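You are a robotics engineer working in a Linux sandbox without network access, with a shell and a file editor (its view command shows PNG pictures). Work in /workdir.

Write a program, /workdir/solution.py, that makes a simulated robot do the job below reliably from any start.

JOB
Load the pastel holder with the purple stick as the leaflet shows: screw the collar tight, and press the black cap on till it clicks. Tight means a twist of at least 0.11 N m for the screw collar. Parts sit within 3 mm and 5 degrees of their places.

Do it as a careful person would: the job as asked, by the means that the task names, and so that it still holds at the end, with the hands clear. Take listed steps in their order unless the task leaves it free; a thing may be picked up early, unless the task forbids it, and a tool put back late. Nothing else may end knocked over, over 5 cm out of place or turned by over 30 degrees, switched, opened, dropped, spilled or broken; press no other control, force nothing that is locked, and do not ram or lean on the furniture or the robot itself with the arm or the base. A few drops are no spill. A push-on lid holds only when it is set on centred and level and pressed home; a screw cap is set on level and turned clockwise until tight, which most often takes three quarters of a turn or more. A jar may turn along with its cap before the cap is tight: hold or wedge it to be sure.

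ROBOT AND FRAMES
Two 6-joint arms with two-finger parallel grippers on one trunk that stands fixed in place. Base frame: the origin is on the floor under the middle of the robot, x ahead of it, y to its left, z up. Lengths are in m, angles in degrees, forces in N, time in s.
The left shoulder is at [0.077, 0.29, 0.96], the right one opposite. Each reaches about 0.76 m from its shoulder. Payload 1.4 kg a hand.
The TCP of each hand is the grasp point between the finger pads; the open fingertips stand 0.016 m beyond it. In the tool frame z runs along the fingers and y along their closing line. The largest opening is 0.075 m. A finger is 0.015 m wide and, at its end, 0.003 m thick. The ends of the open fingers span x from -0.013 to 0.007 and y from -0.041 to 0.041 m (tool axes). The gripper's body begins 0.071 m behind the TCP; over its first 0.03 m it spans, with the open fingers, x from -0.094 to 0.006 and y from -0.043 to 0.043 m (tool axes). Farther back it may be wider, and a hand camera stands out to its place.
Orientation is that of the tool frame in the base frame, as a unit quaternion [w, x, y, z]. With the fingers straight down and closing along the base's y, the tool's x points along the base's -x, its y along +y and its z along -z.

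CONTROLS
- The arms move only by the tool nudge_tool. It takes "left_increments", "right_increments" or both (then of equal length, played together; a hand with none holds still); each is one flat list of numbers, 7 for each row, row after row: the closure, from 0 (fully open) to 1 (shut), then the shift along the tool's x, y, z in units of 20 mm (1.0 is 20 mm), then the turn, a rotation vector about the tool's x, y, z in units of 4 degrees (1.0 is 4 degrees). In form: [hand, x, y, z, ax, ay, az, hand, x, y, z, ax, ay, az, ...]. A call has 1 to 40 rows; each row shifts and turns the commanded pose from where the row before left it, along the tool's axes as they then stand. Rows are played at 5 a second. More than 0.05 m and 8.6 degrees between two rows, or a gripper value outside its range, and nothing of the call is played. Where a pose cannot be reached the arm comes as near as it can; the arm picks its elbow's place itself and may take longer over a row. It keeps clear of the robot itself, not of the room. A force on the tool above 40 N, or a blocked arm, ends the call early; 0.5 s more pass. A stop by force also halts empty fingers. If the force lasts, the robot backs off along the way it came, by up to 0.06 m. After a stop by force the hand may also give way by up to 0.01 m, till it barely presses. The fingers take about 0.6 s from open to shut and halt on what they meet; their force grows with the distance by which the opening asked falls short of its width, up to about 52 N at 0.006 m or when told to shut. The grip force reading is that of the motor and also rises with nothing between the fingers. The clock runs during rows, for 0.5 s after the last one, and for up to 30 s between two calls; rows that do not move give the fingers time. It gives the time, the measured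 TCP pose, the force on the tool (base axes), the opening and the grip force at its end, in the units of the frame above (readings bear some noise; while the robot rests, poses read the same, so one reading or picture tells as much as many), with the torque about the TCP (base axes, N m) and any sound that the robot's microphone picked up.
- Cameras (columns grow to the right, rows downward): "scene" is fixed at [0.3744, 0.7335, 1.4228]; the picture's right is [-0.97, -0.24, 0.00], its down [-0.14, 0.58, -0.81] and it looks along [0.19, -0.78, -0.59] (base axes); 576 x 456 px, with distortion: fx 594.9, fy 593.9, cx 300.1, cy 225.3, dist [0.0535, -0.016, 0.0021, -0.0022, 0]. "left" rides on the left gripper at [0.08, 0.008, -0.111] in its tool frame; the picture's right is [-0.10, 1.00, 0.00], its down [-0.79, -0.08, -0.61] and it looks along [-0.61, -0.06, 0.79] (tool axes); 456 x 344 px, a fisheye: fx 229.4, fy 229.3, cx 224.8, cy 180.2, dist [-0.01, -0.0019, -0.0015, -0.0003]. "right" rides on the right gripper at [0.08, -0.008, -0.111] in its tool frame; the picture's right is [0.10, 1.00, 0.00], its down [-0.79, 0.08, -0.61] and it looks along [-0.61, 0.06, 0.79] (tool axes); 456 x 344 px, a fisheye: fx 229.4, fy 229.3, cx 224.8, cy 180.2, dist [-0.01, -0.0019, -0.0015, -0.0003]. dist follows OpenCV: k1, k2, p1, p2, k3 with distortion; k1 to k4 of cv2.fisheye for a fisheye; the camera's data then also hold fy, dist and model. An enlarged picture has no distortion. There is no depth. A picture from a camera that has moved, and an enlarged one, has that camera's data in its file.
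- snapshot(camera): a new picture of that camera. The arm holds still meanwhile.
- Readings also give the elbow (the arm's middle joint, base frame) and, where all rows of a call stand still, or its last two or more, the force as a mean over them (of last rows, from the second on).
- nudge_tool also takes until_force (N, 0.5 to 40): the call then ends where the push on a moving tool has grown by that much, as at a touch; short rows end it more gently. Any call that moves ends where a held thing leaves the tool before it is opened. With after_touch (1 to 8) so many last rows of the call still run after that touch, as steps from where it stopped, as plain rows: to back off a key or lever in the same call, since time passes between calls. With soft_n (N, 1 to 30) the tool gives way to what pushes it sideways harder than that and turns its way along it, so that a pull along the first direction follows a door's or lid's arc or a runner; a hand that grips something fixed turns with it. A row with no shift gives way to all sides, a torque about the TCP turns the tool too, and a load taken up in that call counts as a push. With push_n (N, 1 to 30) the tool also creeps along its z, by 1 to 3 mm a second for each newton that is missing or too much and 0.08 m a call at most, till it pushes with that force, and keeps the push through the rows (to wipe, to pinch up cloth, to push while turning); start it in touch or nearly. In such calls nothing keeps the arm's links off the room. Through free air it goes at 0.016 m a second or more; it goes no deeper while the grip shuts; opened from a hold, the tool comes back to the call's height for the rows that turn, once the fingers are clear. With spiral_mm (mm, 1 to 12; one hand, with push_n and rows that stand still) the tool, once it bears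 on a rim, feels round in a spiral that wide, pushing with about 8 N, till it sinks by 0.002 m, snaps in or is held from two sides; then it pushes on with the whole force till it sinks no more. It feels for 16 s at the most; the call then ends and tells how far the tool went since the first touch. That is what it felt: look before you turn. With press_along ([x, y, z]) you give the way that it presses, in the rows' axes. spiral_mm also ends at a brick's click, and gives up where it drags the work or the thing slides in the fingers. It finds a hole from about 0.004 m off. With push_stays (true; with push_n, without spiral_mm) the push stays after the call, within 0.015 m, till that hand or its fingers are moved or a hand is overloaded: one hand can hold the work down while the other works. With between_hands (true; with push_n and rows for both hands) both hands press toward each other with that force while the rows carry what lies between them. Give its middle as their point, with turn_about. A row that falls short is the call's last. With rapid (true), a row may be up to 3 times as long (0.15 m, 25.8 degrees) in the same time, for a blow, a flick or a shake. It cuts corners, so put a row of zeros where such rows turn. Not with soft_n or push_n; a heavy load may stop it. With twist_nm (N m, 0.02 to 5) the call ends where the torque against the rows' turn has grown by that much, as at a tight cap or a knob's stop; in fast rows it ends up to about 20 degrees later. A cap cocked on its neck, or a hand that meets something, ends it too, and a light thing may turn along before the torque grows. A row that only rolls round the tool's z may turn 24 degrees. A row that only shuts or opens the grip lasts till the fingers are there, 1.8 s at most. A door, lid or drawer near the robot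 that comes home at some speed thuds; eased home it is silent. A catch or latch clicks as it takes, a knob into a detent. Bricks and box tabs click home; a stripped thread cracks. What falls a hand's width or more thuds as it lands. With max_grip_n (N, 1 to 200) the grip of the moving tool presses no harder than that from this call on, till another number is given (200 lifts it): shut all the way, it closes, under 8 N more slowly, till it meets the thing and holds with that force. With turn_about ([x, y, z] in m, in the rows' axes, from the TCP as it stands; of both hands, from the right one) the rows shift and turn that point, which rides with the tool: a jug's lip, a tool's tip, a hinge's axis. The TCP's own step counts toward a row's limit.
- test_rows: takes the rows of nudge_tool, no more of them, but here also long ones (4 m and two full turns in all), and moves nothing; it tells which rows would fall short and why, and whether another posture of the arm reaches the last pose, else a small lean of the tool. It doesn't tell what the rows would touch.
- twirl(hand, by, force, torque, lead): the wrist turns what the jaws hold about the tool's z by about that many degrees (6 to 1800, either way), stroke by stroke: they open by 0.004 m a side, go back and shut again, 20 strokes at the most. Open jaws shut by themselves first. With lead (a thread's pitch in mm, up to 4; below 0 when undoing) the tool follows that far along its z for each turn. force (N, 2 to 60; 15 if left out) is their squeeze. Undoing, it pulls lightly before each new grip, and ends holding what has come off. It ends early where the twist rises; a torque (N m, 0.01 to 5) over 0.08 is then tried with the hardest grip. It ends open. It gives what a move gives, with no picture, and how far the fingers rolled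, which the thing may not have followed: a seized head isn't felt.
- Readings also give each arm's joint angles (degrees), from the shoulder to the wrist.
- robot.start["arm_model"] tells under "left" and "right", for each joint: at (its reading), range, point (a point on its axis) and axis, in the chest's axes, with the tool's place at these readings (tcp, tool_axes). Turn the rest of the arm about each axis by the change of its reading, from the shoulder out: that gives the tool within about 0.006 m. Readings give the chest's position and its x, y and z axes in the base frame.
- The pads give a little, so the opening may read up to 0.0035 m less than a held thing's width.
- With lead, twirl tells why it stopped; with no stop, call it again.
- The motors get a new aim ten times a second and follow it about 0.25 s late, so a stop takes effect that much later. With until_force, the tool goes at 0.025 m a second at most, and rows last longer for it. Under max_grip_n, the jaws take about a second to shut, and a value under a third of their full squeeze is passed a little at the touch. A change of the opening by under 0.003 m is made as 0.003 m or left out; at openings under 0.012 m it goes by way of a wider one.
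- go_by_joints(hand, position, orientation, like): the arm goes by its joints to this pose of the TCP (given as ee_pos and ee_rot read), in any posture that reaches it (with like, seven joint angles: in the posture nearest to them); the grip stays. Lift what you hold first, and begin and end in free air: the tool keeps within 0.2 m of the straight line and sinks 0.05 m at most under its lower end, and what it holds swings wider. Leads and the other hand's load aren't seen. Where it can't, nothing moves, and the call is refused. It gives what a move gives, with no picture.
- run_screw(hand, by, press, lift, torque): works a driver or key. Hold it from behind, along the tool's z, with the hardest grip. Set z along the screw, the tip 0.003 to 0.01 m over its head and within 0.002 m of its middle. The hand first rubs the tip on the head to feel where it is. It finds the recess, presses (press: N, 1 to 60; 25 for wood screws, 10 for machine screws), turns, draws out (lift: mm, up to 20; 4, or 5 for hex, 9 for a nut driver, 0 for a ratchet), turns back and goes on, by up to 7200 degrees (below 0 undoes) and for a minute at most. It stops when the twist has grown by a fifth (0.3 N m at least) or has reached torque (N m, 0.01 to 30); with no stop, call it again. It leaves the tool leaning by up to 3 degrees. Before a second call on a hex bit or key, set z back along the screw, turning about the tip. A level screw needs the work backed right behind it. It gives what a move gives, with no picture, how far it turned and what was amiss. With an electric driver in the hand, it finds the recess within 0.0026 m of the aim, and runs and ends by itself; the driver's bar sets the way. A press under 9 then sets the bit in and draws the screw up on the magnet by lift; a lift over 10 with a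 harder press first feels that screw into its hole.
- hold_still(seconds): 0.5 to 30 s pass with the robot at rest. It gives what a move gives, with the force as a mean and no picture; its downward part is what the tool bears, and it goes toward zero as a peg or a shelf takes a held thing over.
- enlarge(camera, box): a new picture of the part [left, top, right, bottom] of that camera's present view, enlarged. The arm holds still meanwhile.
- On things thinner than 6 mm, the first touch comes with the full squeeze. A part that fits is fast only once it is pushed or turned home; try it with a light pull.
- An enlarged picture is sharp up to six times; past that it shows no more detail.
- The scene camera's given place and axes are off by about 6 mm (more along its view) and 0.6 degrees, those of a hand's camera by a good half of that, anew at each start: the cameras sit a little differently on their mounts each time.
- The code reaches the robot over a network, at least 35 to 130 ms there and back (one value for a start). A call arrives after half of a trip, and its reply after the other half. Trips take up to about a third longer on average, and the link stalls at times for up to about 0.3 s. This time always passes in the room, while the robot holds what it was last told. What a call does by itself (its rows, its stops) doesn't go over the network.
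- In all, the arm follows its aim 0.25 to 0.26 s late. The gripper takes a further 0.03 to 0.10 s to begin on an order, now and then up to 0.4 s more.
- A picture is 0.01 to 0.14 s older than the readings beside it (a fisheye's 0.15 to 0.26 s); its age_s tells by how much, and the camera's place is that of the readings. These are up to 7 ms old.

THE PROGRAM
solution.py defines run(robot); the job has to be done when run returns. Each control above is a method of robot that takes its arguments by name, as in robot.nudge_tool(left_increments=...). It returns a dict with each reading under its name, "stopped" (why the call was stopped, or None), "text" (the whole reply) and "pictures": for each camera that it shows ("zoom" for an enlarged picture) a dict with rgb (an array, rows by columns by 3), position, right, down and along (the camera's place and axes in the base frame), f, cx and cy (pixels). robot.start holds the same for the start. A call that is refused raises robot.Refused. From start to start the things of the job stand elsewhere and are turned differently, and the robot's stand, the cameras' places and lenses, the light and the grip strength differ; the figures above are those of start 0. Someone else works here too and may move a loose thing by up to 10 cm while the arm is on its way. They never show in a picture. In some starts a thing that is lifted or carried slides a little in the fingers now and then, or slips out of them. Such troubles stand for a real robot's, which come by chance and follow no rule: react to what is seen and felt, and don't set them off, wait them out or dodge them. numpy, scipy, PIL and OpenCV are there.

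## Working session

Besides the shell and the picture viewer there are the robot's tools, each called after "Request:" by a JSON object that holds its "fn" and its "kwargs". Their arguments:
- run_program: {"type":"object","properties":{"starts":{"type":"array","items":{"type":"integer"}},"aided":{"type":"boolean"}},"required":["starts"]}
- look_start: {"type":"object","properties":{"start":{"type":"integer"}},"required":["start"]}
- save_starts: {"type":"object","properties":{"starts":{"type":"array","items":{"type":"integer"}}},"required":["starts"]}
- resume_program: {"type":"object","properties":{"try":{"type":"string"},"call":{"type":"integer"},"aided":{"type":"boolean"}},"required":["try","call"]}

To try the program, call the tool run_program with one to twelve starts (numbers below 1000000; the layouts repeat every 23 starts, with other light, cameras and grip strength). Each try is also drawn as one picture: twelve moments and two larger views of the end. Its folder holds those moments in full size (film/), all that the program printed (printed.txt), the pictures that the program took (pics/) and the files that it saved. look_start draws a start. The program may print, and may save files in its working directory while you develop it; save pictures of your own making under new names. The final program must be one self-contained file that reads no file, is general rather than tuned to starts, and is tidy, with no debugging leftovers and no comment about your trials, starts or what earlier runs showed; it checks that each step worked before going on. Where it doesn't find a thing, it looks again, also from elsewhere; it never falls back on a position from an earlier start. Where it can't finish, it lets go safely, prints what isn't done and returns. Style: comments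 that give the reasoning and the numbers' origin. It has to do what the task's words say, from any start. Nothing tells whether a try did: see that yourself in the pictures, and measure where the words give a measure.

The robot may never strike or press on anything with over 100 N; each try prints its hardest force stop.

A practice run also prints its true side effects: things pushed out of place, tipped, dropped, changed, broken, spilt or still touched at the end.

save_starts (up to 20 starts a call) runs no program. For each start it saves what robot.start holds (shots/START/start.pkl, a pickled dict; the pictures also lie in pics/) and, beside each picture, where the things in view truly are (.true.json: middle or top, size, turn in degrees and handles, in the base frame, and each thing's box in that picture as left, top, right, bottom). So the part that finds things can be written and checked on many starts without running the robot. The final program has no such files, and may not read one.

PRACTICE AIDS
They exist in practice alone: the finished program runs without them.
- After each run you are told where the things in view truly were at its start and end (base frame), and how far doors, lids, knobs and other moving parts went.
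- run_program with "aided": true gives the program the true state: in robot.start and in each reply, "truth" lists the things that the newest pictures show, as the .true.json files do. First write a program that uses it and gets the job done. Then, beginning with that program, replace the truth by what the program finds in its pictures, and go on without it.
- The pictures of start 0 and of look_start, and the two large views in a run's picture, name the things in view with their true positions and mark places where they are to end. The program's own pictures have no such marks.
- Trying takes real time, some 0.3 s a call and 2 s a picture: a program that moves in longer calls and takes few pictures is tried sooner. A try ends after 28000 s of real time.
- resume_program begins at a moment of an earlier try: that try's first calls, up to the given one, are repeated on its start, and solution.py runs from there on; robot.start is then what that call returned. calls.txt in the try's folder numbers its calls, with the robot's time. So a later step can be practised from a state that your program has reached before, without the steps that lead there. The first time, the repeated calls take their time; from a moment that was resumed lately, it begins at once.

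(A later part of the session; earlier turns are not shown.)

```bash
cd /workdir; cat src/a_geom.py src/b_shapes.py src/d_arm.py
```

```text
import cv2
import numpy as np
from scipy.linalg import block_diag
from scipy.spatial import ConvexHull
from scipy.spatial.transform import Rotation

MM = 1e-3
DEG = np.pi / 180
UP = np.array([0.0, 0.0, 1.0])


class Trouble(Exception):
    """A step went wrong, and may be begun anew."""


class GiveUp(Exception):
    """A step has been tried often enough."""


# ---------------------------------------------------------------- geometry

def norm(v):
    return float(np.linalg.norm(v))


def unit(v):
    v = np.asarray(v, float)
    return v / (np.linalg.norm(v, axis=-1, keepdims=True) + 1e-12)


def flat(v):
    """The horizontal part of a vector."""
    return np.array([v[0], v[1], 0.0])


def angle(a, b):
    return float(np.arccos(np.clip(unit(a) @ unit(b), -1, 1)))


def rot(vector):
    return cv2.Rodrigues(np.array(vector, float))[0]


def rotvec(R):
    v = np.array([R[2, 1] - R[1, 2], R[0, 2] - R[2, 0], R[1, 0] - R[0, 1]]) / 2
    sine, cosine = norm(v), (np.trace(R) - 1) / 2
    if cosine < -0.9:
        return Rotation.from_matrix(R).as_rotvec()
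    return v * (np.arctan2(sine, cosine) / sine if sine > 1e-9 else 1.0)


def swing(a, b):
    """The shortest rotation from direction a to direction b."""
    axis = np.cross(a, b)
    if norm(axis) < 1e-9:
        axis = np.cross(a, [0.6, 0.8, 0.1])
    return rot(unit(axis) * angle(a, b))


def pose(R, p):
    T = np.eye(4)
    T[:3, :3], T[:3, 3] = R, p
    return T


def inverse(T):
    return pose(T[:3, :3].T, -T[:3, :3].T @ T[:3, 3])


def apply(T, points):
    return np.asarray(points, float) @ T[:3, :3].T + T[:3, 3]


def shifted(T, shift):
    return pose(T[:3, :3], T[:3, 3] + shift)


def turned(T, R, about):
    return pose(R, about - R @ about) @ T


def twisted(T, twist):
    """T shifted by twist[:3] and turned about its own origin by twist[3:] (base axes)."""
    return pose(rot(twist[3:]) @ T[:3, :3], T[:3, 3] + twist[:3])


def twist_between(A, B):
    return np.r_[B[:3, 3] - A[:3, 3], rotvec(B[:3, :3] @ A[:3, :3].T)]


def spread(shift, turn):
    """Covariance of a twist from the standard deviations of its shift and its turn."""
    return np.diag(np.r_[np.ones(3) * shift, np.ones(3) * turn] ** 2)


def tool_axes(heading, lean, roll=0.0):
    """Fingers down, then leaned toward the heading; the camera is on the low side."""
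    return (rot([0, 0, heading]) @ rot([0, -lean, 0]) @ np.diag([-1.0, 1.0, -1.0])
            @ rot([0, 0, roll]))


def azimuth(v):
    return float(np.arctan2(v[1], v[0]))


def level(heading):
    return np.array([np.cos(heading), np.sin(heading), 0.0])


# ---------------------------------------------------------------- shapes

class Convex:
    """A convex solid, for what it hides and what it touches."""

    def __init__(self, corners):
        self.corners = np.array(corners, float)
        self.planes = np.unique(ConvexHull(self.corners).equations.round(6), axis=0)
        on = np.abs(self.corners @ self.planes[:, :3].T + self.planes[:, 3]) < 0.02 * MM
        self.skin = np.vstack([np.linspace(a, b, 2 + int(norm(a - b) / (12 * MM)))
                               for i, a in enumerate(self.corners) for j, b in enumerate(self.corners[:i])
                               if (on[i] & on[j]).sum() >= 2])

    def hides(self, points, eye):
        """Which of the sight lines from the points to the eye pass through it."""
        out = points @ self.planes[:, :3].T + self.planes[:, 3]
        rate = unit(eye - points) @ self.planes[:, :3].T
        at = -out / np.where(np.abs(rate) < 1e-9, 1e-9, rate)
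        enter = np.where(rate < 0, at, 0.0).max(1)
        leave = np.where(rate >= 0, at, np.inf).min(1)
        return np.minimum(leave, np.linalg.norm(eye - points, axis=1)) - np.maximum(enter, 0) > 0.3 * MM

    def gap(self, points):
        """A lower bound of each point's distance from it."""
        return (points @ self.planes[:, :3].T + self.planes[:, 3]).max(-1)


def box(x, y, z):
    """A box from its limits in mm."""
    return Convex([(a * MM, b * MM, c * MM) for a in x for b in y for c in z])


class Turned:
    """A solid of revolution about z; in mm, with its origin in the middle.

    tubes: (inner radius, outer radius, from, to); rings: (radius, height) of the edges that show.
    """

    def __init__(self, name, tubes, rings):
        self.name = name
        self.tubes = np.array(tubes, float) * MM
        self.rings = np.array(rings, float) * MM
        self.radius = self.tubes[:, 1].max()
        self.half = self.tubes[:, 3].max()
        rims = {(r, h) for _, r, low, high in self.tubes for h in (low, high) if high - low > 3 * MM or abs(h) == self.half}
        self.skin = np.array([r * level(a) + h * UP for r, h in sorted(rims) for a in np.radians(range(0, 360, 30))])

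    def hides(self, points, eye):
        d = unit(eye - points)
        a = d[:, 0] ** 2 + d[:, 1] ** 2 + 1e-12
        middle = -(points[:, 0] * d[:, 0] + points[:, 1] * d[:, 1]) / a
        nearest = ((points[:, :2] + middle[:, None] * d[:, :2]) ** 2).sum(1)
        dz = np.where(np.abs(d[:, 2]) < 1e-9, 1e-9, d[:, 2])
        hidden = np.zeros(len(points), bool)
        skin = 0.1 * MM  # so that the solid's own edges are not hidden by it
        for inner, outer, low, high in self.tubes:
            ends = np.stack([(low + skin - points[:, 2]) / dz, (high - skin - points[:, 2]) / dz])
            first, last = np.maximum(ends.min(0), 0), ends.max(0)
            through = []
            for r in (outer - skin, inner + skin if inner else 0.0):
                chord = np.sqrt(np.maximum(r * r - nearest, 0) / a)
                through.append(np.maximum(np.minimum(last, middle + chord) - np.maximum(first, middle - chord), 0))
            hidden |= through[0] - through[1] > 0.05 * MM
        return hidden

    def gap(self, points):
        r, z = np.hypot(points[..., :1], points[..., 1:2]), points[..., 2:]
        out = np.maximum(r - self.tubes[:, 1], 0)
        beyond = np.maximum(np.maximum(self.tubes[:, 2] - z, z - self.tubes[:, 3]), 0)
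        return np.hypot(out, beyond).min(-1)

    def edges(self, eye):
        """Points on the rings and on the walls' outlines, with their tangents."""
        points, tangents = [], []
        for r, h in self.rings:
            a = np.linspace(0, 2 * np.pi, int(2 * np.pi * r / (1.5 * MM)), endpoint=False)
            points.append(np.stack([r * np.cos(a), r * np.sin(a), h + 0 * a], 1))
            tangents.append(np.stack([-np.sin(a), np.cos(a), 0 * a], 1))
        for _, r, low, high in self.tubes:
            if r < np.hypot(eye[0], eye[1]) and high - low > 3 * MM:
                h = np.arange(low + 1.2 * MM, high - 1.0 * MM, 1.0 * MM)
                for side in (-1, 1):
                    rim = r * level(azimuth(eye) + side * np.arccos(r / np.hypot(eye[0], eye[1])))
                    points.append(rim + h[:, None] * UP)
                    tangents.append(np.tile(UP, (len(h), 1)))
        return np.vstack(points), np.vstack(tangents)


# The parts' sizes were measured in enlarged pictures. Each has z up as it sits in the holder.
BARREL = Turned('barrel', [(0, 12, -52.5, 32.5), (0, 13, 32.5, 36.5), (10.4, 13, 36.5, 44),
                           (10.4, 13.3, 44, 51.5), (11.4, 12.9, 51.5, 52.5)],
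                [(12.9, 52.5), (10.3, 51.5), (13, 32.5)])
COLLET = Turned('collet', [(0, 9.2, -14, -13.2), (0, 10, -13.2, -11), (7.5, 10, -11, 13), (8.5, 10, 13, 14)],
                [(10, 14), (8.5, 14), (7.5, 13), (10, -13.2), (9.2, -14)])
STICK = Turned('purple stick', [(0, 7, -27.5, 27.5)], [(7, 27.2), (7, -27.2)])
COLLAR = Turned('collar', [(13.9, 17.1, -15.5, 4.5), (7.7, 17.1, 4.5, 8.5), (7.7, 10.5, 8.5, 15.5)],
                [(17.1, -15.5), (13.9, -15.5), (17.1, 8.5), (10.5, 8.5), (10.5, 15.5), (7.7, 15.5)])
CAP = Turned('cap', [(12, 13.7, -18, -17), (10.7, 13.7, -17, 15), (0, 13.7, 15, 16.7), (0, 12.2, 16.7, 18)],
             [(13.7, -17.9), (10.7, -17.2), (13.7, 16.7), (12.2, 18)])

# The board and what is fixed on it, from the middle of its top.
TABLE_Z = 0.740
BOARD_Z = 0.748
BOARD_HALF = np.array([0.11, 0.22])
BOARD = box((-110, 110), (-220, 220), (-8, 0))
BLOCK = box((-5, 65), (-35, 35), (0, 32))
RACK = box((-20, 20), (50, 200), (0, 18))
SOCKET = np.array([0.030, 0.0, 0.0])
RACK_STICKS = np.array([[0.0, 0.075, 0.0275], [0.0, 0.175, 0.0275]])
# The leaflet leans back from its foot; it is made 40 mm wider here, as its ends are found less well.
LEAFLET = Convex(np.array([(x, y, z) for y in (-230, 230) for x, z in ((0, 0), (120, 265), (195, 0))]) * MM)

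# The hand in the tool frame, as the other hand's camera shows it; a finger's inner face is at y = 0.
FINGER_TIP = Convex(np.array([(7, 0, 16), (-4, 0, 16), (7, 2.5, 16), (-4, 2.5, 16),
                              (7, 0, -18), (-33, 0, -18), (7, 8, -18), (-33, 7, -18)]) * MM)
FINGER_ROOT = Convex(np.array([(7, 0, -18), (-33, 0, -18), (7, 8, -18), (-33, 7, -18), (7, 0, -61), (7, 27, -61),
                               (7, 27, -50), (-94, 0, -49), (-94, 0, -61), (-94, 14, -61)]) * MM)
HAND = [box((-94, 7), (-46, 46), (-84, -61)), box((-75, -13), (-31, 31), (-200, -84)),
        box((-14, 100), (-21, 21), (-132, -100))]  # the fingers' rails, the motors, the camera on its stalk
LINK = box((-40, 40), (-40, 40), (-40, 300))
# Where test_rows refuses a hand for the robot's own body, in the base frame.
TRUNK = Convex(np.array([(x, y, z) for y in (-500, 500)
                         for x, z in ((0, 700), (175, 700), (175, 850), (125, 1000), (0, 1000))]) * MM)


class Thing:
    """A shape at a pose; berth is room that has to stay free around it."""

    def __init__(self, shape, T, berth=0.0):
        self.shape, self.T, self.berth = shape, T, berth

    @property
    def at(self):
        return self.T[:3, 3]

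    @property
    def axis(self):
        return self.T[:3, 2]

    @property
    def skin(self):
        return apply(self.T, self.shape.skin)

    def end(self, side):
        """The middle of a turned thing's upper (+1) or lower (-1) end."""
        return self.at + side * self.shape.half * self.axis

    def moved(self, T):
        return Thing(self.shape, T @ self.T)

    def hides(self, points, eye):
        back = inverse(self.T)
        return self.shape.hides(apply(back, points), apply(back, eye))

    def gap(self, points):
        return self.shape.gap(apply(inverse(self.T), points)) - self.berth


def standing(shape, at, axis=UP):
    return Thing(shape, pose(swing(UP, axis), at))


def hand_solids(opening, T=np.eye(4)):
    sides = [T @ pose(np.diag([1.0, s, 1.0]), [0, s * opening / 2, 0]) for s in (1, -1)]
    return [Thing(shape, S) for shape in (FINGER_TIP, FINGER_ROOT) for S in sides] + [Thing(s, T) for s in HAND]


def clearance(poses, solids, obstacles):
    """For each pose (n x 4 x 4) of the solids, their least distance from the table and the obstacles."""
    R, p = poses[:, :3, :3], poses[:, None, :3, 3]
    points = np.vstack([s.skin for s in solids]) @ R.transpose(0, 2, 1) + p
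    gaps = points[..., 2].min(1) - TABLE_Z
    for obstacle in obstacles:
        gaps = np.minimum(gaps, obstacle.gap(points).min(1))
        if isinstance(obstacle.shape, Turned):  # slim enough to pass between the solids' edges
            local = (obstacle.skin - p) @ R
            gaps = np.minimum(gaps, np.min([s.gap(local).min(1) for s in solids], 0))
    return gaps
# ---------------------------------------------------------------- cameras and arms

class Errors:
    """A linear Kalman filter for the errors of a camera's place and of the arm that carries it."""

    def __init__(self, mean, sd):
        self.x, self.cov = np.array(mean, float), np.diag(np.square(sd))
        self.first_cov = self.cov

    def doubt(self):
        """Takes back most of the trust in the first six errors: the joints' offsets, or a fixed camera's place."""
        self.cov = self.cov + 0.25 * self.first_cov * (np.arange(len(self.x)) < 6)

    def learn(self, B, noise, found, info):
        """found: the twist from the predicted to the fitted camera; info: what the edges gave."""
        S = B @ self.cov @ B.T + noise
        gain = self.cov @ B.T @ np.linalg.inv(S)
        self.x = self.x + gain @ found
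        self.cov = self.cov - gain @ (S - np.linalg.inv(np.linalg.inv(S) + info)) @ gain.T


JOINTS = [0, 1, 3, 4, 5, 6]  # of the seven listed angles, the third never moves
SHOULDER, ELBOW, PITCH, SWIVEL = 1, 2, 3, 4
STIFFNESS = np.array([80, 80, 80, 10, 10, 10])  # N m per radian: the torque read against a joint's lag
MID_POSTURE = np.array([30, 35, 75, 45, 90, 0]) * DEG
OPEN = 0.075


class Arm:
    """Kinematics, calibration and motion of one arm. Poses are true ones unless called 'read'."""

    def __init__(self, rig, hand):
        self.rig, self.hand = rig, hand
        start = rig.reply
        model = start['arm_model'][hand]
        chest = pose(Rotation.from_matrix(np.array(start['chest axes']).T).as_matrix(), start['chest position'])
        self.zero = np.radians(model['at'])[JOINTS]
        self.axes = unit(np.array(model['axis'])[JOINTS]) @ chest[:3, :3].T
        self.points = apply(chest, np.array(model['point'])[JOINTS])
        self.limits = np.radians(model['range'])[JOINTS]
        self.home = chest @ pose(Rotation.from_matrix(np.array(model['tool_axes']).T).as_matrix(), model['tcp'])
        self.base = self.points[0]
        self.side = np.sign(self.base[1])
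        # Columns: per joint an offset, a gain, a bow, a sag under load and a backlash; then the
        # base's place and lean, the two long links' lengths and the camera's mount.
        self.errors = Errors(
            np.r_[np.zeros(18), np.array([0, 0, 0.15, 1, 0.5, 0]) * DEG,
                  np.array([0.2, 0.1, 0.03, 0.03, 0.09, 0.07]) * DEG, np.zeros(13)],
            np.r_[[2 * DEG] * 6, [0.015] * 6, [0.01] * 6, np.array([0.01, 0.2, 0.3, 0.7, 0.7, 0.3]) * DEG,
                  [0.03 * DEG] * 6, [15 * MM] * 3, [1 * DEG] * 2, [2 * MM] * 2,
                  2.5 * MM, 2.5 * MM, 5.5 * MM, [0.3 * DEG] * 3])
        self.command = self.read_pose()
        self.closure = float(np.clip(1 - self.opening / OPEN, 0, 1))
        self.sense = np.zeros(6)  # the way each joint last moved
        self.drag = np.array([0.3, 1.3, 0.9, 0.8, 0.65, 0.55]) * DEG  # the lag of a moving joint
        self.overshoot = np.zeros(6)  # how far the last fine strokes ended from their aim
        self.mounted = False  # whether the camera's place on the hand has been measured

    def reading(self, name):
        return self.rig.reply[f'{self.hand}_{name}']

    @property
    def opening(self):
        return self.reading('opening')

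    def read_pose(self):
        w, x, y, z = self.reading('ee_rot')
        return pose(Rotation.from_quat([x, y, z, w]).as_matrix(), self.reading('ee_pos'))

    def read_joints(self):
        """The angles, refined by the tool's position, which is read five times as finely."""
        q = np.radians(self.reading('joint angles'))[JOINTS]
        T, J, _ = self.forward(q)
< truncated lines 361-457 >
...one."""
        sense = self.sense if sense is None else sense
        if seed is None:
            seed = self.postures(T[None])[0]
            if np.isnan(seed).any():
                return None
        for _ in range(2):
            if seed is None:
                return None
            seed = self.solve(twisted(T, -self.error(seed, sense)), seed)
        return seed

    def place_camera(self, view):
        """Corrects a picture of this hand's camera by what is known of the errors."""
        read, tool = self.read_pose(), self.tool()
        mount = self.errors.x[-6:]
        view.T = tool @ inverse(read) @ view.given @ pose(rot(mount[3:]), mount[:3])
        arm = self.error_rates(self.read_joints(), self.sense)
        arm[:3] += np.cross(arm[3:].T, view.eye - tool[:3, 3]).T
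        view.rates = np.hstack([arm, block_diag(view.T[:3, :3], view.T[:3, :3])])

    def play(self, reads, **options):
        """Commands these read poses, one a row."""
        for first in range(0, len(reads), 40):
            rows = []
            for T in reads[first:first + 40]:
                step = inverse(self.command) @ T
                rows += [self.closure, *(step[:3, 3] / 0.02), *(rotvec(step[:3, :3]) / (4 * DEG))]
                self.command = T
            self.rig.call('nudge_tool', **{f'{self.hand}_increments': [float(v) for v in rows]}, **options)
            short = next((v for k, v in self.rig.reply.items() if 'out of reach' in k), None)
            stopped = self.rig.reply['stopped']
            if stopped or short:
                self.command = self.read_pose()  # after a stop, the robot does the same
                if not stopped:
                    self.rebase()
                raise Trouble(f'the {self.hand} arm was stopped: {stopped or short}')

    def rebase(self):
        """Makes the robot's command the one kept here: rows are relative, and long arcs leave it millimetres off."""
        x, y, z, w = Rotation.from_matrix(self.command[:3, :3]).as_quat()
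        self.rig.call('go_by_joints', hand=self.hand, position=self.command[:3, 3].tolist(),
                      orientation=[float(v) for v in (w, x, y, z)], like=list(self.reading('joint angles')))

    def play_joints(self, path):
        """Commands these joint angles, with rows between where a step would be too long."""
        reads, last = [], self.command
        for q in path:
            T = self.forward(np.clip(q, *self.limits.T))[0]
            reads += between(last, T, 0.045, 8 * DEG)
            last = T
        self.play(reads)

    def follow(self, path, push=None, ramp=(1, 1)):
        """Takes the joints along the path, each led by the lag that its friction causes.

        Without a push, the lead is taken back at the end, so that friction holds each joint in place.
        A push (force, point in the tool frame) is made by stretching each joint's spring by its
        share: a mere shift of the command would push sideways as much as ahead.
        """
        path = np.array([self.read_joints(), *path])
        ahead = np.minimum(np.arange(len(path) - 1) + 4, len(path) - 1)
        travel = path[ahead] - path[np.maximum(ahead - 4, 0)]
        ways = np.where(np.abs(travel) > 0.1 * DEG, np.sign(travel), 0)
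        for way in ways:
            self.sense = np.where(way, way, self.sense)
        commands = list(path[1:] + ways * self.drag)
        if push is None:
            self.play_joints(commands + commands[-1:] + [path[-1]] * 2)
        else:
            force, point = push
            commands = [command + share * self.rates(q, point).T @ force / STIFFNESS
                        for command, q, share in zip(commands, path[1:], np.linspace(*ramp, len(commands)))]
            self.play_joints(commands + commands[-1:])

    def press(self, push, start, end):
        """Changes the push from one share of it to another, from where the tool now is."""
        self.follow([self.read_joints()] * 4, push, (start, end))

    def relax(self):
        self.play_joints([self.read_joints()] * 3)

    def line(self, *targets, step=0.012, turn=4 * DEG):
        """Joint angles along straight lines through the targets."""
        last, q, path = self.tool(), self.read_joints(), []
        sense = self.sense
        for target in targets:
            end = self.joints_for(target, q)
            if end is not None:
                sense = np.where(np.abs(end - q) > 0.1 * DEG, np.sign(end - q), sense)
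            for T in between(last, target, step, turn):
                q = self.joints_for(T, q, sense)
                if q is None:
                    raise Trouble(f'the {self.hand} arm cannot reach {T[:3, 3].round(3)}')
                path.append(q)
            last = target
        return path

    def move(self, *targets, **pace):
        self.follow(self.line(*targets, **pace))

    def miss(self, tip, goal):
        """How far from the goal the shoulder alone would lower the tip (a point in the tool frame)."""
        at, arc = apply(self.tool(), tip), self.rates(self.read_joints(), tip)[:, SHOULDER]
        return norm(at + arc / arc[2] * (goal[2] - at[2]) - goal)

    def aim(self, tip, goal, within):
        """Brings the tip onto the arc on which the shoulder alone lowers it to the goal.

        Small steps of many joints end in stick-slip jumps of millimetres. A single joint that backs
        off by a degree and comes again repeats to 0.2 degrees, and friction holds the others.
        """
        for attempt in range(8):
            if self.miss(tip, goal) < within * (1 + 0.1 * attempt):
                return
            q, at = self.read_joints(), apply(self.tool(), tip)
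            rates = self.rates(q, tip)
            arc = rates[:, SHOULDER] / rates[2, SHOULDER]
            # The wrist's pitch moves the tip in and out, unless the hand is level; then the elbow does.
            reach = PITCH if norm(np.cross(arc, rates[:, PITCH])) > 0.12 else ELBOW
            used = [SHOULDER, reach, SWIVEL]
            step, way = np.zeros(6), np.zeros(6)
            step[used] = np.linalg.solve(rates[:, used], goal - at)
            for joint in used[1:]:
                if abs(step[joint]) * norm(np.cross(arc, rates[:, joint])) > 0.4 * within:
                    way[joint] = -np.sign(rates[2, joint]) if abs(rates[2, joint]) > 0.05 else 1.0
            gap = -step[SHOULDER] * rates[2, SHOULDER]
            step *= np.abs(way)
            if gap < 3 * MM:  # the stroke would end too near the goal's height
                step[SHOULDER] = (5 * MM - gap) / rates[2, SHOULDER]
            lead = self.drag * np.where(way, way, np.sign(step))
            end = q + step + lead - np.abs(way) * self.overshoot
            back = np.where(way, q + way * (np.minimum(way * step, 0) - 0.8 * DEG) - lead, end)
            self.play_joints([back] * 3 + [(back + end) / 2] + [end] * 3)
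            self.sense = np.where(lead, np.sign(lead), self.sense)
            self.overshoot += 0.3 * np.abs(way) * np.clip(self.read_joints() - q - step, -DEG, DEG)
            self.relax()

    def sink(self, tip, height):
        """Lowers the tip by the shoulder alone, with 5 N at most. Returns how far it stays too high."""
        q = self.read_joints()
        down = np.eye(6)[SHOULDER] / -self.rates(q, tip)[2, SHOULDER]  # angles per metre
        left = apply(self.tool(), tip)[2] - height
        asked, most = 0.0, left + 8 * MM
        while left > 1 * MM and asked < most:
            steps = np.linspace(asked, min(asked + max(left, 2 * MM), most), 2 + int(left / (2.5 * MM)))
            asked = steps[-1]
            self.sense[SHOULDER] = np.sign(down[SHOULDER])
            self.play_joints([q + np.sign(down) * self.drag + down * d for d in (*steps, asked)])
            left = apply(self.tool(), tip)[2] - height
        self.relax()
        return left

    def rise(self, height):
        """Lifts the hand by the shoulder alone."""
        q = self.read_joints()
        up = np.eye(6)[SHOULDER] / self.rates(q, np.zeros(3))[2, SHOULDER]
        self.follow([q + up * h for h in np.linspace(0, height, 3 + int(height / 0.008))[1:]])

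    def back_off(self, shift):
        """Moves away in a straight line; where the joints cannot follow it, the shoulder lifts the hand."""
        try:
            path = self.line(shifted(self.tool(), shift), step=0.008)
        except Trouble:
            self.rise(norm(shift))
        else:
            self.follow(path)

    def grip(self, opening, force=None, rows=3):
        self.closure = float(np.clip(1 - opening / OPEN, 0, 1))
        self.play([self.command] * rows, **({'max_grip_n': force} if force else {}))

    def solids(self, berth=0.0):
        """The hand, the forearm and the upper arm, where they are."""
        points = self.forward(self.read_joints())[2]
        links = [Thing(LINK, pose(swing(UP, points[j + 1] - points[j]), points[j])) for j in (SHOULDER, ELBOW)]
        return [Thing(s.shape, s.T, berth) for s in hand_solids(self.opening, self.tool()) + links]


def between(A, B, step, turn):
    """Poses on the straight way from A (left out) to B."""
    twist = twist_between(A, B)
    count = max(1, int(np.ceil(max(norm(twist[:3]) / step, norm(twist[3:]) / turn))))
    return [twisted(A, twist * k / count) for k in range(1, count + 1)]


class Rig:
    """The robot's two arms and three cameras."""

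    def __init__(self, robot):
        self.robot, self.reply = robot, robot.start
        self.arms = {hand: Arm(self, hand) for hand in ('left', 'right')}
        self.scene_errors = Errors(np.zeros(6), [10 * MM] * 3 + [0.6 * DEG] * 3)
        self.lenses = {name: View(picture) for name, picture in robot.start['pictures'].items()}
        self.mounts = {hand: inverse(arm.read_pose()) @ self.lenses[hand].given for hand, arm in self.arms.items()}
        self.balances = {camera: [] for camera in self.lenses}
        self.board = None
        self.sounds = []

    def call(self, name, **arguments):
        try:
            self.reply = getattr(self.robot, name)(**arguments)
        except self.robot.Refused as reason:
            raise Trouble(f'a move was refused: {reason}')
        if self.reply.get('heard'):
            self.sounds.append(str(self.reply['heard']))

    def errors(self, camera):
        return self.arms[camera].errors if camera in self.arms else self.scene_errors

    def place(self, camera, view):
        if camera in self.arms:
            self.arms[camera].place_camera(view)
            view.noise = spread(0.25 * MM, 0.05 * DEG)
        else:
            view.T, view.rates = twisted(view.given, self.scene_errors.x), np.eye(6)
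            view.noise = spread(0.02 * MM, 0.002 * DEG)
        view.camera = camera
        view.cov = view.rates @ self.errors(camera).cov @ view.rates.T + view.noise
        view.screens = [s for arm in self.arms.values() for s in arm.solids() if s.gap(view.eye) > 5 * MM]
        return view

    def lens(self, camera):
        """The camera as it stands now, without a new picture."""
        view = self.lenses[camera]
        if camera in self.arms:
            view.given = self.arms[camera].read_pose() @ self.mounts[camera]
        return self.place(camera, view)

    def balanced(self, view):
        if self.balances[view.camera]:
            view.tint(np.median(self.balances[view.camera], 0))
        return view

    def look(self, camera):
        """A whole picture. Each camera's first three pictures of the mat give its colour cast."""
        view = self.place(camera, View(self.robot.snapshot(camera=camera)['pictures'][camera]))
        if len(self.balances[camera]) < 3 and (gains := white_balance(view)) is not None:
            self.balances[camera].append(gains)
        return self.balanced(view)

    def look_at(self, camera, point, width):
        """An enlarged picture, that wide (m) at the point, but at most six times enlarged."""
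        lens = self.lens(camera)
        half = min(max(width / 2 * lens.focal[0] / norm(point - lens.eye), 38), 160)
        middle = np.clip(lens.project(point), half, lens.size - half)
        frame = [int(round(v)) for v in (*(middle - half), *(middle + half))]
        return self.balanced(self.place(camera, View(self.robot.enlarge(camera=camera, box=frame)['pictures']['zoom'])))

    def calibrate(self, view, things):
        """Learns the camera's errors from the board's outline in this picture.

        False if the picture belies what was known: under half of the outline is where it should
        be, or the camera is off by more than five standard deviations. Nothing is learnt then.
        """
        predicted = view.T.copy()
        doubt = np.sqrt(np.trace(view.cov[3:, 3:]) + np.trace(view.cov[:3, :3]) / 0.3 ** 2) * view.focal[0]
        reaches = np.geomspace(np.clip(3 * doubt, 10, 45), 3, 4)
        info, count, shown = locate_camera(view, lambda eye: board_edges(self.board, eye), wood_step, reaches, things)
        found = twist_between(predicted, view.T)
        if count < max(0.5 * shown, 25) or found @ np.linalg.solve(view.cov, found) > 25:
            view.T = predicted
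            return shown < 50
        self.errors(view.camera).learn(view.rates, view.noise, found, info)
        view.cov = np.linalg.inv(np.linalg.inv(view.cov) + info)
        return True

    def board_shift(self, things):
        """How the board has moved on the table, by the scene camera; None if its outline is not near its place."""
        view = self.look('scene')
        # The camera is moved as the board could have, the other way round.
        rates = np.array([[1, 0, 0, 0, 0, 0], [0, 1, 0, 0, 0, 0], [*np.cross(UP, view.eye - self.board[:3, 3]), *UP]]).T
        view.cov = rates @ np.diag([8 * MM, 8 * MM, 2 * DEG]) ** 2 @ rates.T + view.noise
        before = view.T.copy()
        _, count, shown = locate_camera(view, lambda eye: board_edges(self.board, eye), wood_step, (12, 6, 3), things)
        if shown < 50:
            return np.eye(4)
        if count < 0.35 * shown:
            return None
        moved = before @ inverse(view.T) @ self.board
        return pose(rot(azimuth(moved[:3, 0]) * UP), flat(moved[:3, 3]) + BOARD_Z * UP) @ inverse(self.board)

    def calibrate_mount(self, hand):
        """Learns where the camera sits on its hand from the open fingers' outlines."""
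        arm = self.arms[hand]
        tool = arm.tool()
        view = self.look_at(hand, tool[:3, 3] - 0.006 * tool[:3, 2], 0.125)
        rates, noise = view.rates.copy(), spread(0.2 * MM, 0.02 * DEG)
        rates[:, :-6] = 0
        view.cov = rates @ arm.errors.cov @ rates.T + noise
        predicted = view.T.copy()
        info, count, _ = locate_camera(view, lambda eye: finger_edges(tool, arm.opening), dark_step,
                                       (40, 20, 10, 5, 3), screened=False)
        arm.mounted = count >= 60
        if arm.mounted:
            arm.errors.learn(rates, noise, twist_between(predicted, view.T), info)
```

```bash
cd /workdir; cat src/f_room.py; cat dev/full.py dev/sol_full.py
```

```text
# ---------------------------------------------------------------- the table and what is on it

PARTS = (COLLET, STICK, COLLAR, CAP)  # in the leaflet's order
# The height of each part's middle over the barrel's: the cup is 16 mm deep, the collet's floor 3 mm
# thick, the collar's shoulder comes down on the collet and the cap on the collar's shoulder.
SEATS = {BARREL: 0.0, COLLET: 0.0505, STICK: 0.067, COLLAR: 0.060, CAP: 0.0865}
# The collar rests three turns of 1.5 mm higher before it is screwed down, the cap 1 mm before it clicks.
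RESTS = {**SEATS, COLLAR: SEATS[COLLAR] + 0.0045, CAP: SEATS[CAP] + 0.001}
# Each hand's views of its half of the table: a point (from the board's middle), heading, distance and dip.
SURVEY = [((-0.04, 0.12), 0, 0.30, 62), ((0.03, 0.03), -40, 0.30, 45), ((0.04, 0.14), 15, 0.26, 38)]
LITTER = box((-200, 130), (-400, 400), (-8, 55))  # where loose parts may be, as high as the stick
EXACT = spread(0.01 * MM, 0.001 * DEG)
LIKELY, SURE = 30, 55  # evidence for a part; a likely one is kept only till a better is found
BERTH = 0.025  # on top of the usual margins: the robot itself halts an arm up to 45 mm short of the other


class Room:
    """What is known of the things on the table, and the ways to find it out."""

    def __init__(self, robot):
        self.rig = Rig(robot)
        self.arms = self.rig.arms
        self.leaflet = self.edge = None  # the poses of the leaflet's foot and of the table's near edge
        self.loose = {}                  # the parts that lie about, where they were last seen
        self.strength = {}               # how strongly the pictures spoke for each of them
        self.laid = {}                   # where parts were laid down, and are first looked for
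        self.seated = {BARREL: 0.0}      # the parts in the holder, with their heights
        self.held = {}                   # for an arm, its part in the tool frame
        self.vain_searches = 0

    def other(self, arm):
        return self.arms['left' if arm.hand == 'right' else 'right']

    def holds(self, arm):
        """Whether the fingers still stand as wide as the part; the pads give by up to 3.5 mm."""
        part = self.held.get(arm)
        return part is not None and -4 * MM < arm.opening - span(part.shape, inverse(part.T)) < 1.5 * MM

    def on_axis(self, shape, height):
        return standing(shape, apply(self.rig.board, SOCKET + (BARREL.half + height) * UP))

    def stack(self):
        return {shape: self.on_axis(shape, height) for shape, height in self.seated.items()}

    def fixtures(self):
        board = self.rig.board
        return ([Thing(shape, board) for shape in (BOARD, BLOCK, RACK)]
                + [standing(STICK, p) for p in apply(board, RACK_STICKS)]
                + [Thing(LEAFLET, self.leaflet), Thing(TRUNK, np.eye(4))])

    def around(self, but=None):
        """All that stands around the holder; the board comes first."""
        return self.fixtures() + [part for shape, part in self.loose.items() if shape is not but]

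    def things(self, but=None):
        return self.around(but) + list(self.stack().values())

    def floors(self, point, margin):
        """The heights, of the board's and the mat's, that are found within the margin of the point."""
        out = (np.abs(apply(inverse(self.rig.board), point)[:2]) - BOARD_HALF).max()
        return [z for z, there in ((BOARD_Z, out < margin), (TABLE_Z, out >= -margin)) if there]

    # ------------------------------------------------------------ getting about

    def obstacles(self, arm):
        return self.things() + self.other(arm).solids(BERTH)

    def travel(self, arm, goal):
        load = hand_solids(max(arm.opening, OPEN * (1 - arm.closure))) + ([self.held[arm]] if arm in self.held else [])
        arm.follow(route(arm, goal, load, self.obstacles(arm), Thing(LITTER, self.rig.board)))
        before = arm.read_pose()
        arm.rebase()
        if norm(twist_between(before, arm.read_pose())[:3]) > 0.7 * MM:
            arm.relax()  # pictures are a quarter of a second old: the next must show the hand at rest

    def park(self, arm):
        """Draws the hand back and outward, out of the other's way and of the scene camera's sight of the board."""
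        goal = pose(tool_axes(0.5 * arm.side, 10 * DEG), arm.base + [0.15, 0.08 * arm.side, 0.09])
        if norm(arm.tool()[:3, 3] - goal[:3, 3]) > 0.03:
            self.travel(arm, goal)

    def peer(self, arm, point, heading, distance, dip, keep_off=()):
        """Sends the empty hand to where its camera sees the point; False if there is no such place."""
        if self.holds(arm):
            raise Trouble(f'the {arm.hand} hand is not free')
        spot = viewpoint(arm, point, self.obstacles(arm) + list(keep_off), Thing(LITTER, self.rig.board),
                         heading, distance, dip)
        if spot is None:
            return False
        arm.closure = 0.0
        try:
            self.travel(arm, spot)
        except Trouble as trouble:
            print(trouble)
            arm.relax()
            return False
        return True

    def orient(self, camera):
        """A picture in which the board's outline corrects what is known of the camera's and its arm's errors.

        If the outline is not where it should be, the board may have moved; if it has not, what
        was learnt before is doubted.
        """
        errors = self.rig.errors(camera)
        known = errors.cov
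        for remedy in (None, self.track_board, errors.doubt):
            if remedy:
                remedy()
            view = self.rig.look(camera)
            if self.rig.calibrate(view, self.things()[1:] + [part.moved(a.tool()) for a, part in self.held.items()]):
                return view
        errors.cov = known
        return view

    # ------------------------------------------------------------ finding

    def locate_board(self):
        """Finds the board roughly. From then on all places are reckoned from it."""
        for camera in ('scene', 'scene', 'left', 'right'):
            score, board = find_board(self.rig.look(camera))
            if score > 0.45:
                self.rig.board = board
                self.leaflet = shifted(board, BOARD_HALF[0] * board[:3, 0])  # till it is seen, as near as it can be
                self.rig.calibrate(self.rig.look('scene'), self.things()[1:])
                return
            for arm in self.arms.values():  # a hand may be in the way
                arm.rise(0.03)
        raise Trouble('the loading board is not to be seen')

    def track_board(self):
        """The board is loose, and takes along what is on it."""
        shift = self.rig.board_shift(self.things()[1:])
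        if shift is None:
            score, board = find_board(self.rig.look('scene'))
            far = norm(board[:3, 3] - self.rig.board[:3, 3]) > 0.01
            shift = board @ inverse(self.rig.board) if score > 0.45 and far else np.eye(4)
        corners = Thing(BOARD, self.rig.board).skin
        if np.abs(apply(shift, corners) - corners).max() > 2 * MM:
            self.loose = {shape: part.moved(shift) if BOARD_Z in self.floors(part.at, 0) else part
                          for shape, part in self.loose.items()}
            self.rig.board = shift @ self.rig.board

    def survey(self):
        """Pictures of the table from six places and from the scene camera."""
        views = []
        for arm in self.arms.values():
            self.park(self.other(arm))
            for (x, y), heading, distance, dip in SURVEY:
                point = apply(self.rig.board, [x, y * arm.side, 0])
                if self.peer(arm, point, heading * arm.side * DEG, distance, dip * DEG):
                    if not arm.mounted:
                        self.rig.calibrate_mount(arm.hand)
                    views.append(self.orient(arm.hand))
        self.park(arm)
        views.append(self.orient('scene'))
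        if self.edge is None:
            things = [t for t in self.things()[1:] if t.shape is not LEAFLET]
            score, foot = find_border(views, self.rig.board, things, paper, 0.09, 0.3)
            self.leaflet = foot if score > 0.3 else self.leaflet
            self.edge = find_border(views, self.rig.board, things, mat, -0.3, -0.115)[1]
        return views

    def on_table(self, points, width):
        """Which points lie between the table's edge and the leaflet, within that width beside the board's middle."""
        beyond = apply(inverse(self.leaflet), points)
        return ((np.abs(apply(inverse(self.rig.board), points)[..., 1]) < width)
                & (apply(inverse(self.edge), points)[..., 0] > 0.005)
                & ((beyond[..., 0] < -0.004) | ((np.abs(beyond[..., 1]) > 0.24) & (beyond[..., 0] < 0.1))))

    def certainty(self, shape):
        return self.strength.get(shape, SURE) if shape in self.loose else 0.0

    def search(self, width):
        """Surveys the table and inspects each spot that looks like a part whose place is not known."""
        views = self.survey()
        fixed = self.fixtures()[1:] + list(self.stack().values())
        for kind in ((STICK,), (CAP,), (COLLAR, COLLET)):
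            spots = [spot for _, spot in blobs(views, kind[0], fixed, lambda points: self.on_table(points, width))[:8]]
            for shape in kind:
                if shape in self.loose and not any(norm(flat(spot - self.loose[shape].at)) < 0.03 for spot in spots):
                    del self.loose[shape]
            for spot in spots:
                missing = [shape for shape in kind if shape not in self.seated and self.certainty(shape) < SURE]
                if missing and not any(part.gap(spot) < 0.012 for part in self.loose.values()):
                    self.inspect(missing, spot)

    def glance(self, arm, point, heading, dip):
        """An enlarged picture of the point from about that heading, in a list; empty if the arm cannot get there."""
        self.park(self.other(arm))
        if not self.peer(arm, point, heading, 0.21, dip):
            return []
        self.orient(arm.hand)
        return [self.rig.look_at(arm.hand, point, 0.11)]

    def inspect(self, shapes, point):
        """Looks closely at the spot from two sides, and notes which of these parts is there, and how."""
        arm = min(self.arms.values(), key=lambda a: norm(point - a.base))
        views = [view for turn in (35, -35)
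                 for view in self.glance(arm, point, azimuth(point - arm.base) + turn * arm.side * DEG, 50 * DEG)]
        if not views:
            return
        strength, share, part = recognise(views, shapes, point, 0.028, self.floors(point, 0.035), self.things())
        if strength < max(LIKELY, self.certainty(part.shape)) or share < 0.42:
            return
        vote = upright_vote(views, part)
        for arm in (arm, self.other(arm)):
            if abs(vote) < 1:  # the cap's ends are told along its axis, the collet's across it
                away = flat(part.axis) if part.shape is CAP else np.cross(UP, part.axis)
                more = self.glance(arm, part.at, azimuth(away * np.sign(away @ (part.at - arm.base))), 40 * DEG)
                for view in more:
                    view.screens += self.things()
                    vote += upright_vote([view], self.refit(view, part))
        if part.shape is STICK:  # its ends are alike: the higher one, or the nearer, is easier to take
            vote = np.sign(part.axis @ (UP - 0.3 * unit(flat(part.at - arm.base))))
        part = standing(part.shape, part.at, part.axis * (-1 if vote < -0.3 else 1))
        settle(views, part, 0.003, 0.1 * MM)
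        self.loose[part.shape], self.strength[part.shape] = part, strength

    @staticmethod
    def refit(view, part):
        """The part as this view has it; the camera's height over the table is known to a millimetre."""
        seen = Thing(part.shape, part.T)
        view.cov = EXACT
        settle([view], seen, 0.012, 1 * MM)
        return seen

    def find(self, shape):
        """Where the part lies; the search goes wider each time."""
        if shape in self.laid:
            self.inspect([shape], self.laid.pop(shape))
        for width in (0.36, 0.45, 0.55):
            if shape not in self.loose:
                self.search(width)
        if shape not in self.loose:
            self.vain_searches += 1
            raise (Trouble if self.vain_searches < 3 else GiveUp)(f'the {shape.name} is nowhere to be seen')
        return self.loose[shape]

    def confirm(self, arm, part):
        """The part as the hand over it sees it; None if it is no longer there."""
        view = self.rig.look_at(arm.hand, part.at, 2 * part.shape.half + 0.045)
        view.screens += self.things(part.shape)
        if len(shown_edges(view, part, ())[0]) < 50:
            return part
        seen = self.refit(view, part)
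        return seen if evidence([view], seen, ())[1] > 0.33 else None

    # ------------------------------------------------------------ measuring at the holder

    def watch(self, arm, point):
        """Sends the other hand to look at the point across this hand's sight, and leaves this one room to come down."""
        helper, tool = self.other(arm), arm.tool()
        heading = azimuth(point - self.rig.lens(arm.hand).eye) - helper.side * 90 * DEG
        lower = [Thing(s.shape, s.T, BERTH) for s in hand_solids(arm.opening, shifted(tool, -0.05 * UP))[4:]]
        if not self.peer(helper, point, heading, 0.22, 25 * DEG, lower):
            raise Trouble('no second view of the holder can be had')
        self.orient(helper.hand)

    def measure(self, arm, stack, guesses, riding):
        """Fits the holder and one more part to both hands' pictures, placed as this arm has them.

        A true fit meets 0.43 of the part's edge points or more, one of thin air under 0.3.
        Returns the part, or None.
        """
        low, high = stack[BARREL].end(1) - 0.025 * UP, max((part.end(1) for part, _ in guesses), key=lambda p: p[2])
        views = [self.rig.look_at(a.hand, (low + high) / 2, high[2] - low[2] + 0.025) for a in (arm, self.other(arm))]
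        views[0].cov = EXACT
        views[1].cov = views[1].cov + spread(2 * MM, 0.3 * DEG)
        share, part = fit_on_stack(views, list(stack.values()), guesses, riding)
        if share < 0.38:
            return None
        for view in views:
            view.screens += stack.values()
        return standing(part.shape, part.at, -part.axis) if upright_vote(views, part) < -1 else part

    def gauge(self, arm, stack):
        """Measures the held part, which may have slid down or tipped in the fingers, and the holder under it."""
        tool = arm.tool()
        part, closing = self.held[arm].moved(tool), tool[:3, 1]
        across = unit(np.cross(closing, UP))
        R = block_diag(*[np.array([across, closing, np.cross(across, closing)]).T] * 2)
        guesses = [(Thing(part.shape, shifted(turned(part.T, rot(tip * DEG * closing), part.at), -slid * MM * UP)),
                    R @ spread(np.array(shifts) * MM, np.array([1, turn, 1]) * DEG) @ R.T)
                   for slid, tip, shifts, turn in ((0, 0, (1.3, 0.8, 1.3), 3), (3, 0, (2.5, 1.2, 3.5), 4),
                                                   (13, 0, (2.5, 1.2, 4), 4),
                                                   (3, 10, (4, 1.2, 5), 6), (3, -10, (4, 1.2, 5), 6))]
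        part = self.measure(arm, stack, guesses, False)
        if part is not None:
            self.held[arm] = part.moved(inverse(tool))
        return part is not None

    def seat_of(self, shape, afresh):
        """The part as it sits on the holder and its height over the barrel; (None, None) if it is not there.

        A hand that has it in sight looks from where it is; afresh, both look from other places.
        """
        stack = {s: thing for s, thing in self.stack().items() if s is not shape}
        height = self.seated.get(shape, RESTS[shape])
        part = self.on_axis(shape, height)
        arms = sorted(self.arms.values(), key=lambda a: norm(a.tool()[:3, 3] - part.at))
        if afresh:
            self.park(arms[1])
        for arm in arms:
            lens = self.rig.lens(arm.hand)
            if (afresh or norm(lens.eye - part.at) > 0.28 or unit(lens.eye - part.at)[2] < np.sin(14 * DEG)
                    or not lens.sees(np.array([part.end(-1), part.end(1)])).all()):
                heading, dip = (60, 40) if afresh else (45, 25)
                self.peer(arm, part.at, -arm.side * heading * DEG, 0.22, dip * DEG)
                self.orient(arm.hand)
        guesses = [(self.on_axis(shape, height + higher * MM), spread(np.array(shifts) * MM, tilt * DEG))
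                   for higher, shifts, tilt in ((0, (0.4, 0.4, 1.5), 1), (9, (2, 2, 3), 8), (18, (2, 2, 3), 8))]
        part = self.measure(arms[0], stack, guesses, True)
        height = -np.inf if part is None else (part.at - stack[BARREL].at) @ stack[BARREL].axis
        return (part, height) if height > SEATS[shape] - 3 * MM else (None, None)
from dbg import *
def instrument(spy):
    S.print=lambda *a: (spy.p('PRINT',*a),print(*[str(x)[:110] for x in a]))
    def shown(s): spy.show('collet','purple','collar','cap','barrel','board')
    def loose(s): spy.p('   LOOSE',fmt(s.loose),fmt(s.strength))
    trace(spy,S.Job,['fit','plan','take','lay','insert','screw','tighten','sweep','press_cap','fasten','sits','seat_of','inspect','search','confirm','recover','gauge','lay_aside','make_room','track_board'],
          {**{k:shown for k in('sits','seat_of','search','press_cap')},'inspect':loose})
    trace(spy,S.Arm,['sink','miss']); trace(spy,S.Rig,['board_shift'])
    lc=S.locate_camera
    def locate(view,edges,step,*a,**k):
        T0,C=view.T.copy(),view.cov; r=lc(view,edges,step,*a,**k); f=twist_between(T0,view.T)
        spy.p('  CAL',view.camera,step.__name__,r[1],r[2],'chi %.1f'%(f@np.linalg.solve(C,f)),f[:3]*1e3,f[3:]/DEG); return r
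    S.locate_camera=locate
    pass; hook_fits(spy)
    rec=S.recognise
    def recognise(views,shapes,point,reach,floors,others):
        spy.k+=1; dump(([slim(v) for v in views],shapes,point,reach,floors,others,dict(spy.truth)),'rec%03d.pkl'%spy.k)
        r=rec(views,shapes,point,reach,floors,others); spy.p('  REC',spy.k,fmt(r))
        cv2.imwrite('rec%03d.jpg'%spy.k,np.hstack([cv2.resize(draw(v,[r[2]]),(560,560)) for v in views])); return r
    S.recognise=recognise
    uv=S.upright_vote
    def vote(views,part):
        r=uv(views,part); spy.p('  vote %.1f'%r); return r
    S.upright_vote=vote
    rf=S.Room.refit
    def refit(view,part):
        spy.k+=1; dump((slim(view),part,dict(spy.truth)),'ref%03d.pkl'%spy.k); r=rf(view,part); cv2.imwrite('ref%03d.jpg'%spy.k,draw(view,[r])); spy.p('  REFIT',spy.k,fmt(r),fmt(evidence([view],r,()))); return r
    S.Room.refit=staticmethod(refit)
    per=S.Job.persist
    def persist(self,step,*a):
        ck(self,step.__name__+''.join('_'+x.name.split()[-1] for x in a)); return per(self,step,*a)
    S.Job.persist=persist
def go(robot):
    spy=Spy(robot); instrument(spy)
    try: S.run(spy)
    except Exception: spy.p(traceback.format_exc()); print(traceback.format_exc()[-300:])
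    spy.p('END')
def resume(robot,fn,steps):
    spy,j=unck(robot,fn); instrument(spy); j.rig.reply=robot.start
    try:
        for n,*a in steps: j.persist(getattr(j,n),*a)
        j.recover()
    except Exception: spy.p(traceback.format_exc()); print(traceback.format_exc()[-300:])
    spy.p('END')
import sys; sys.path.insert(0,'/workdir/dev')
from full import *
def run(robot): go(robot)
```

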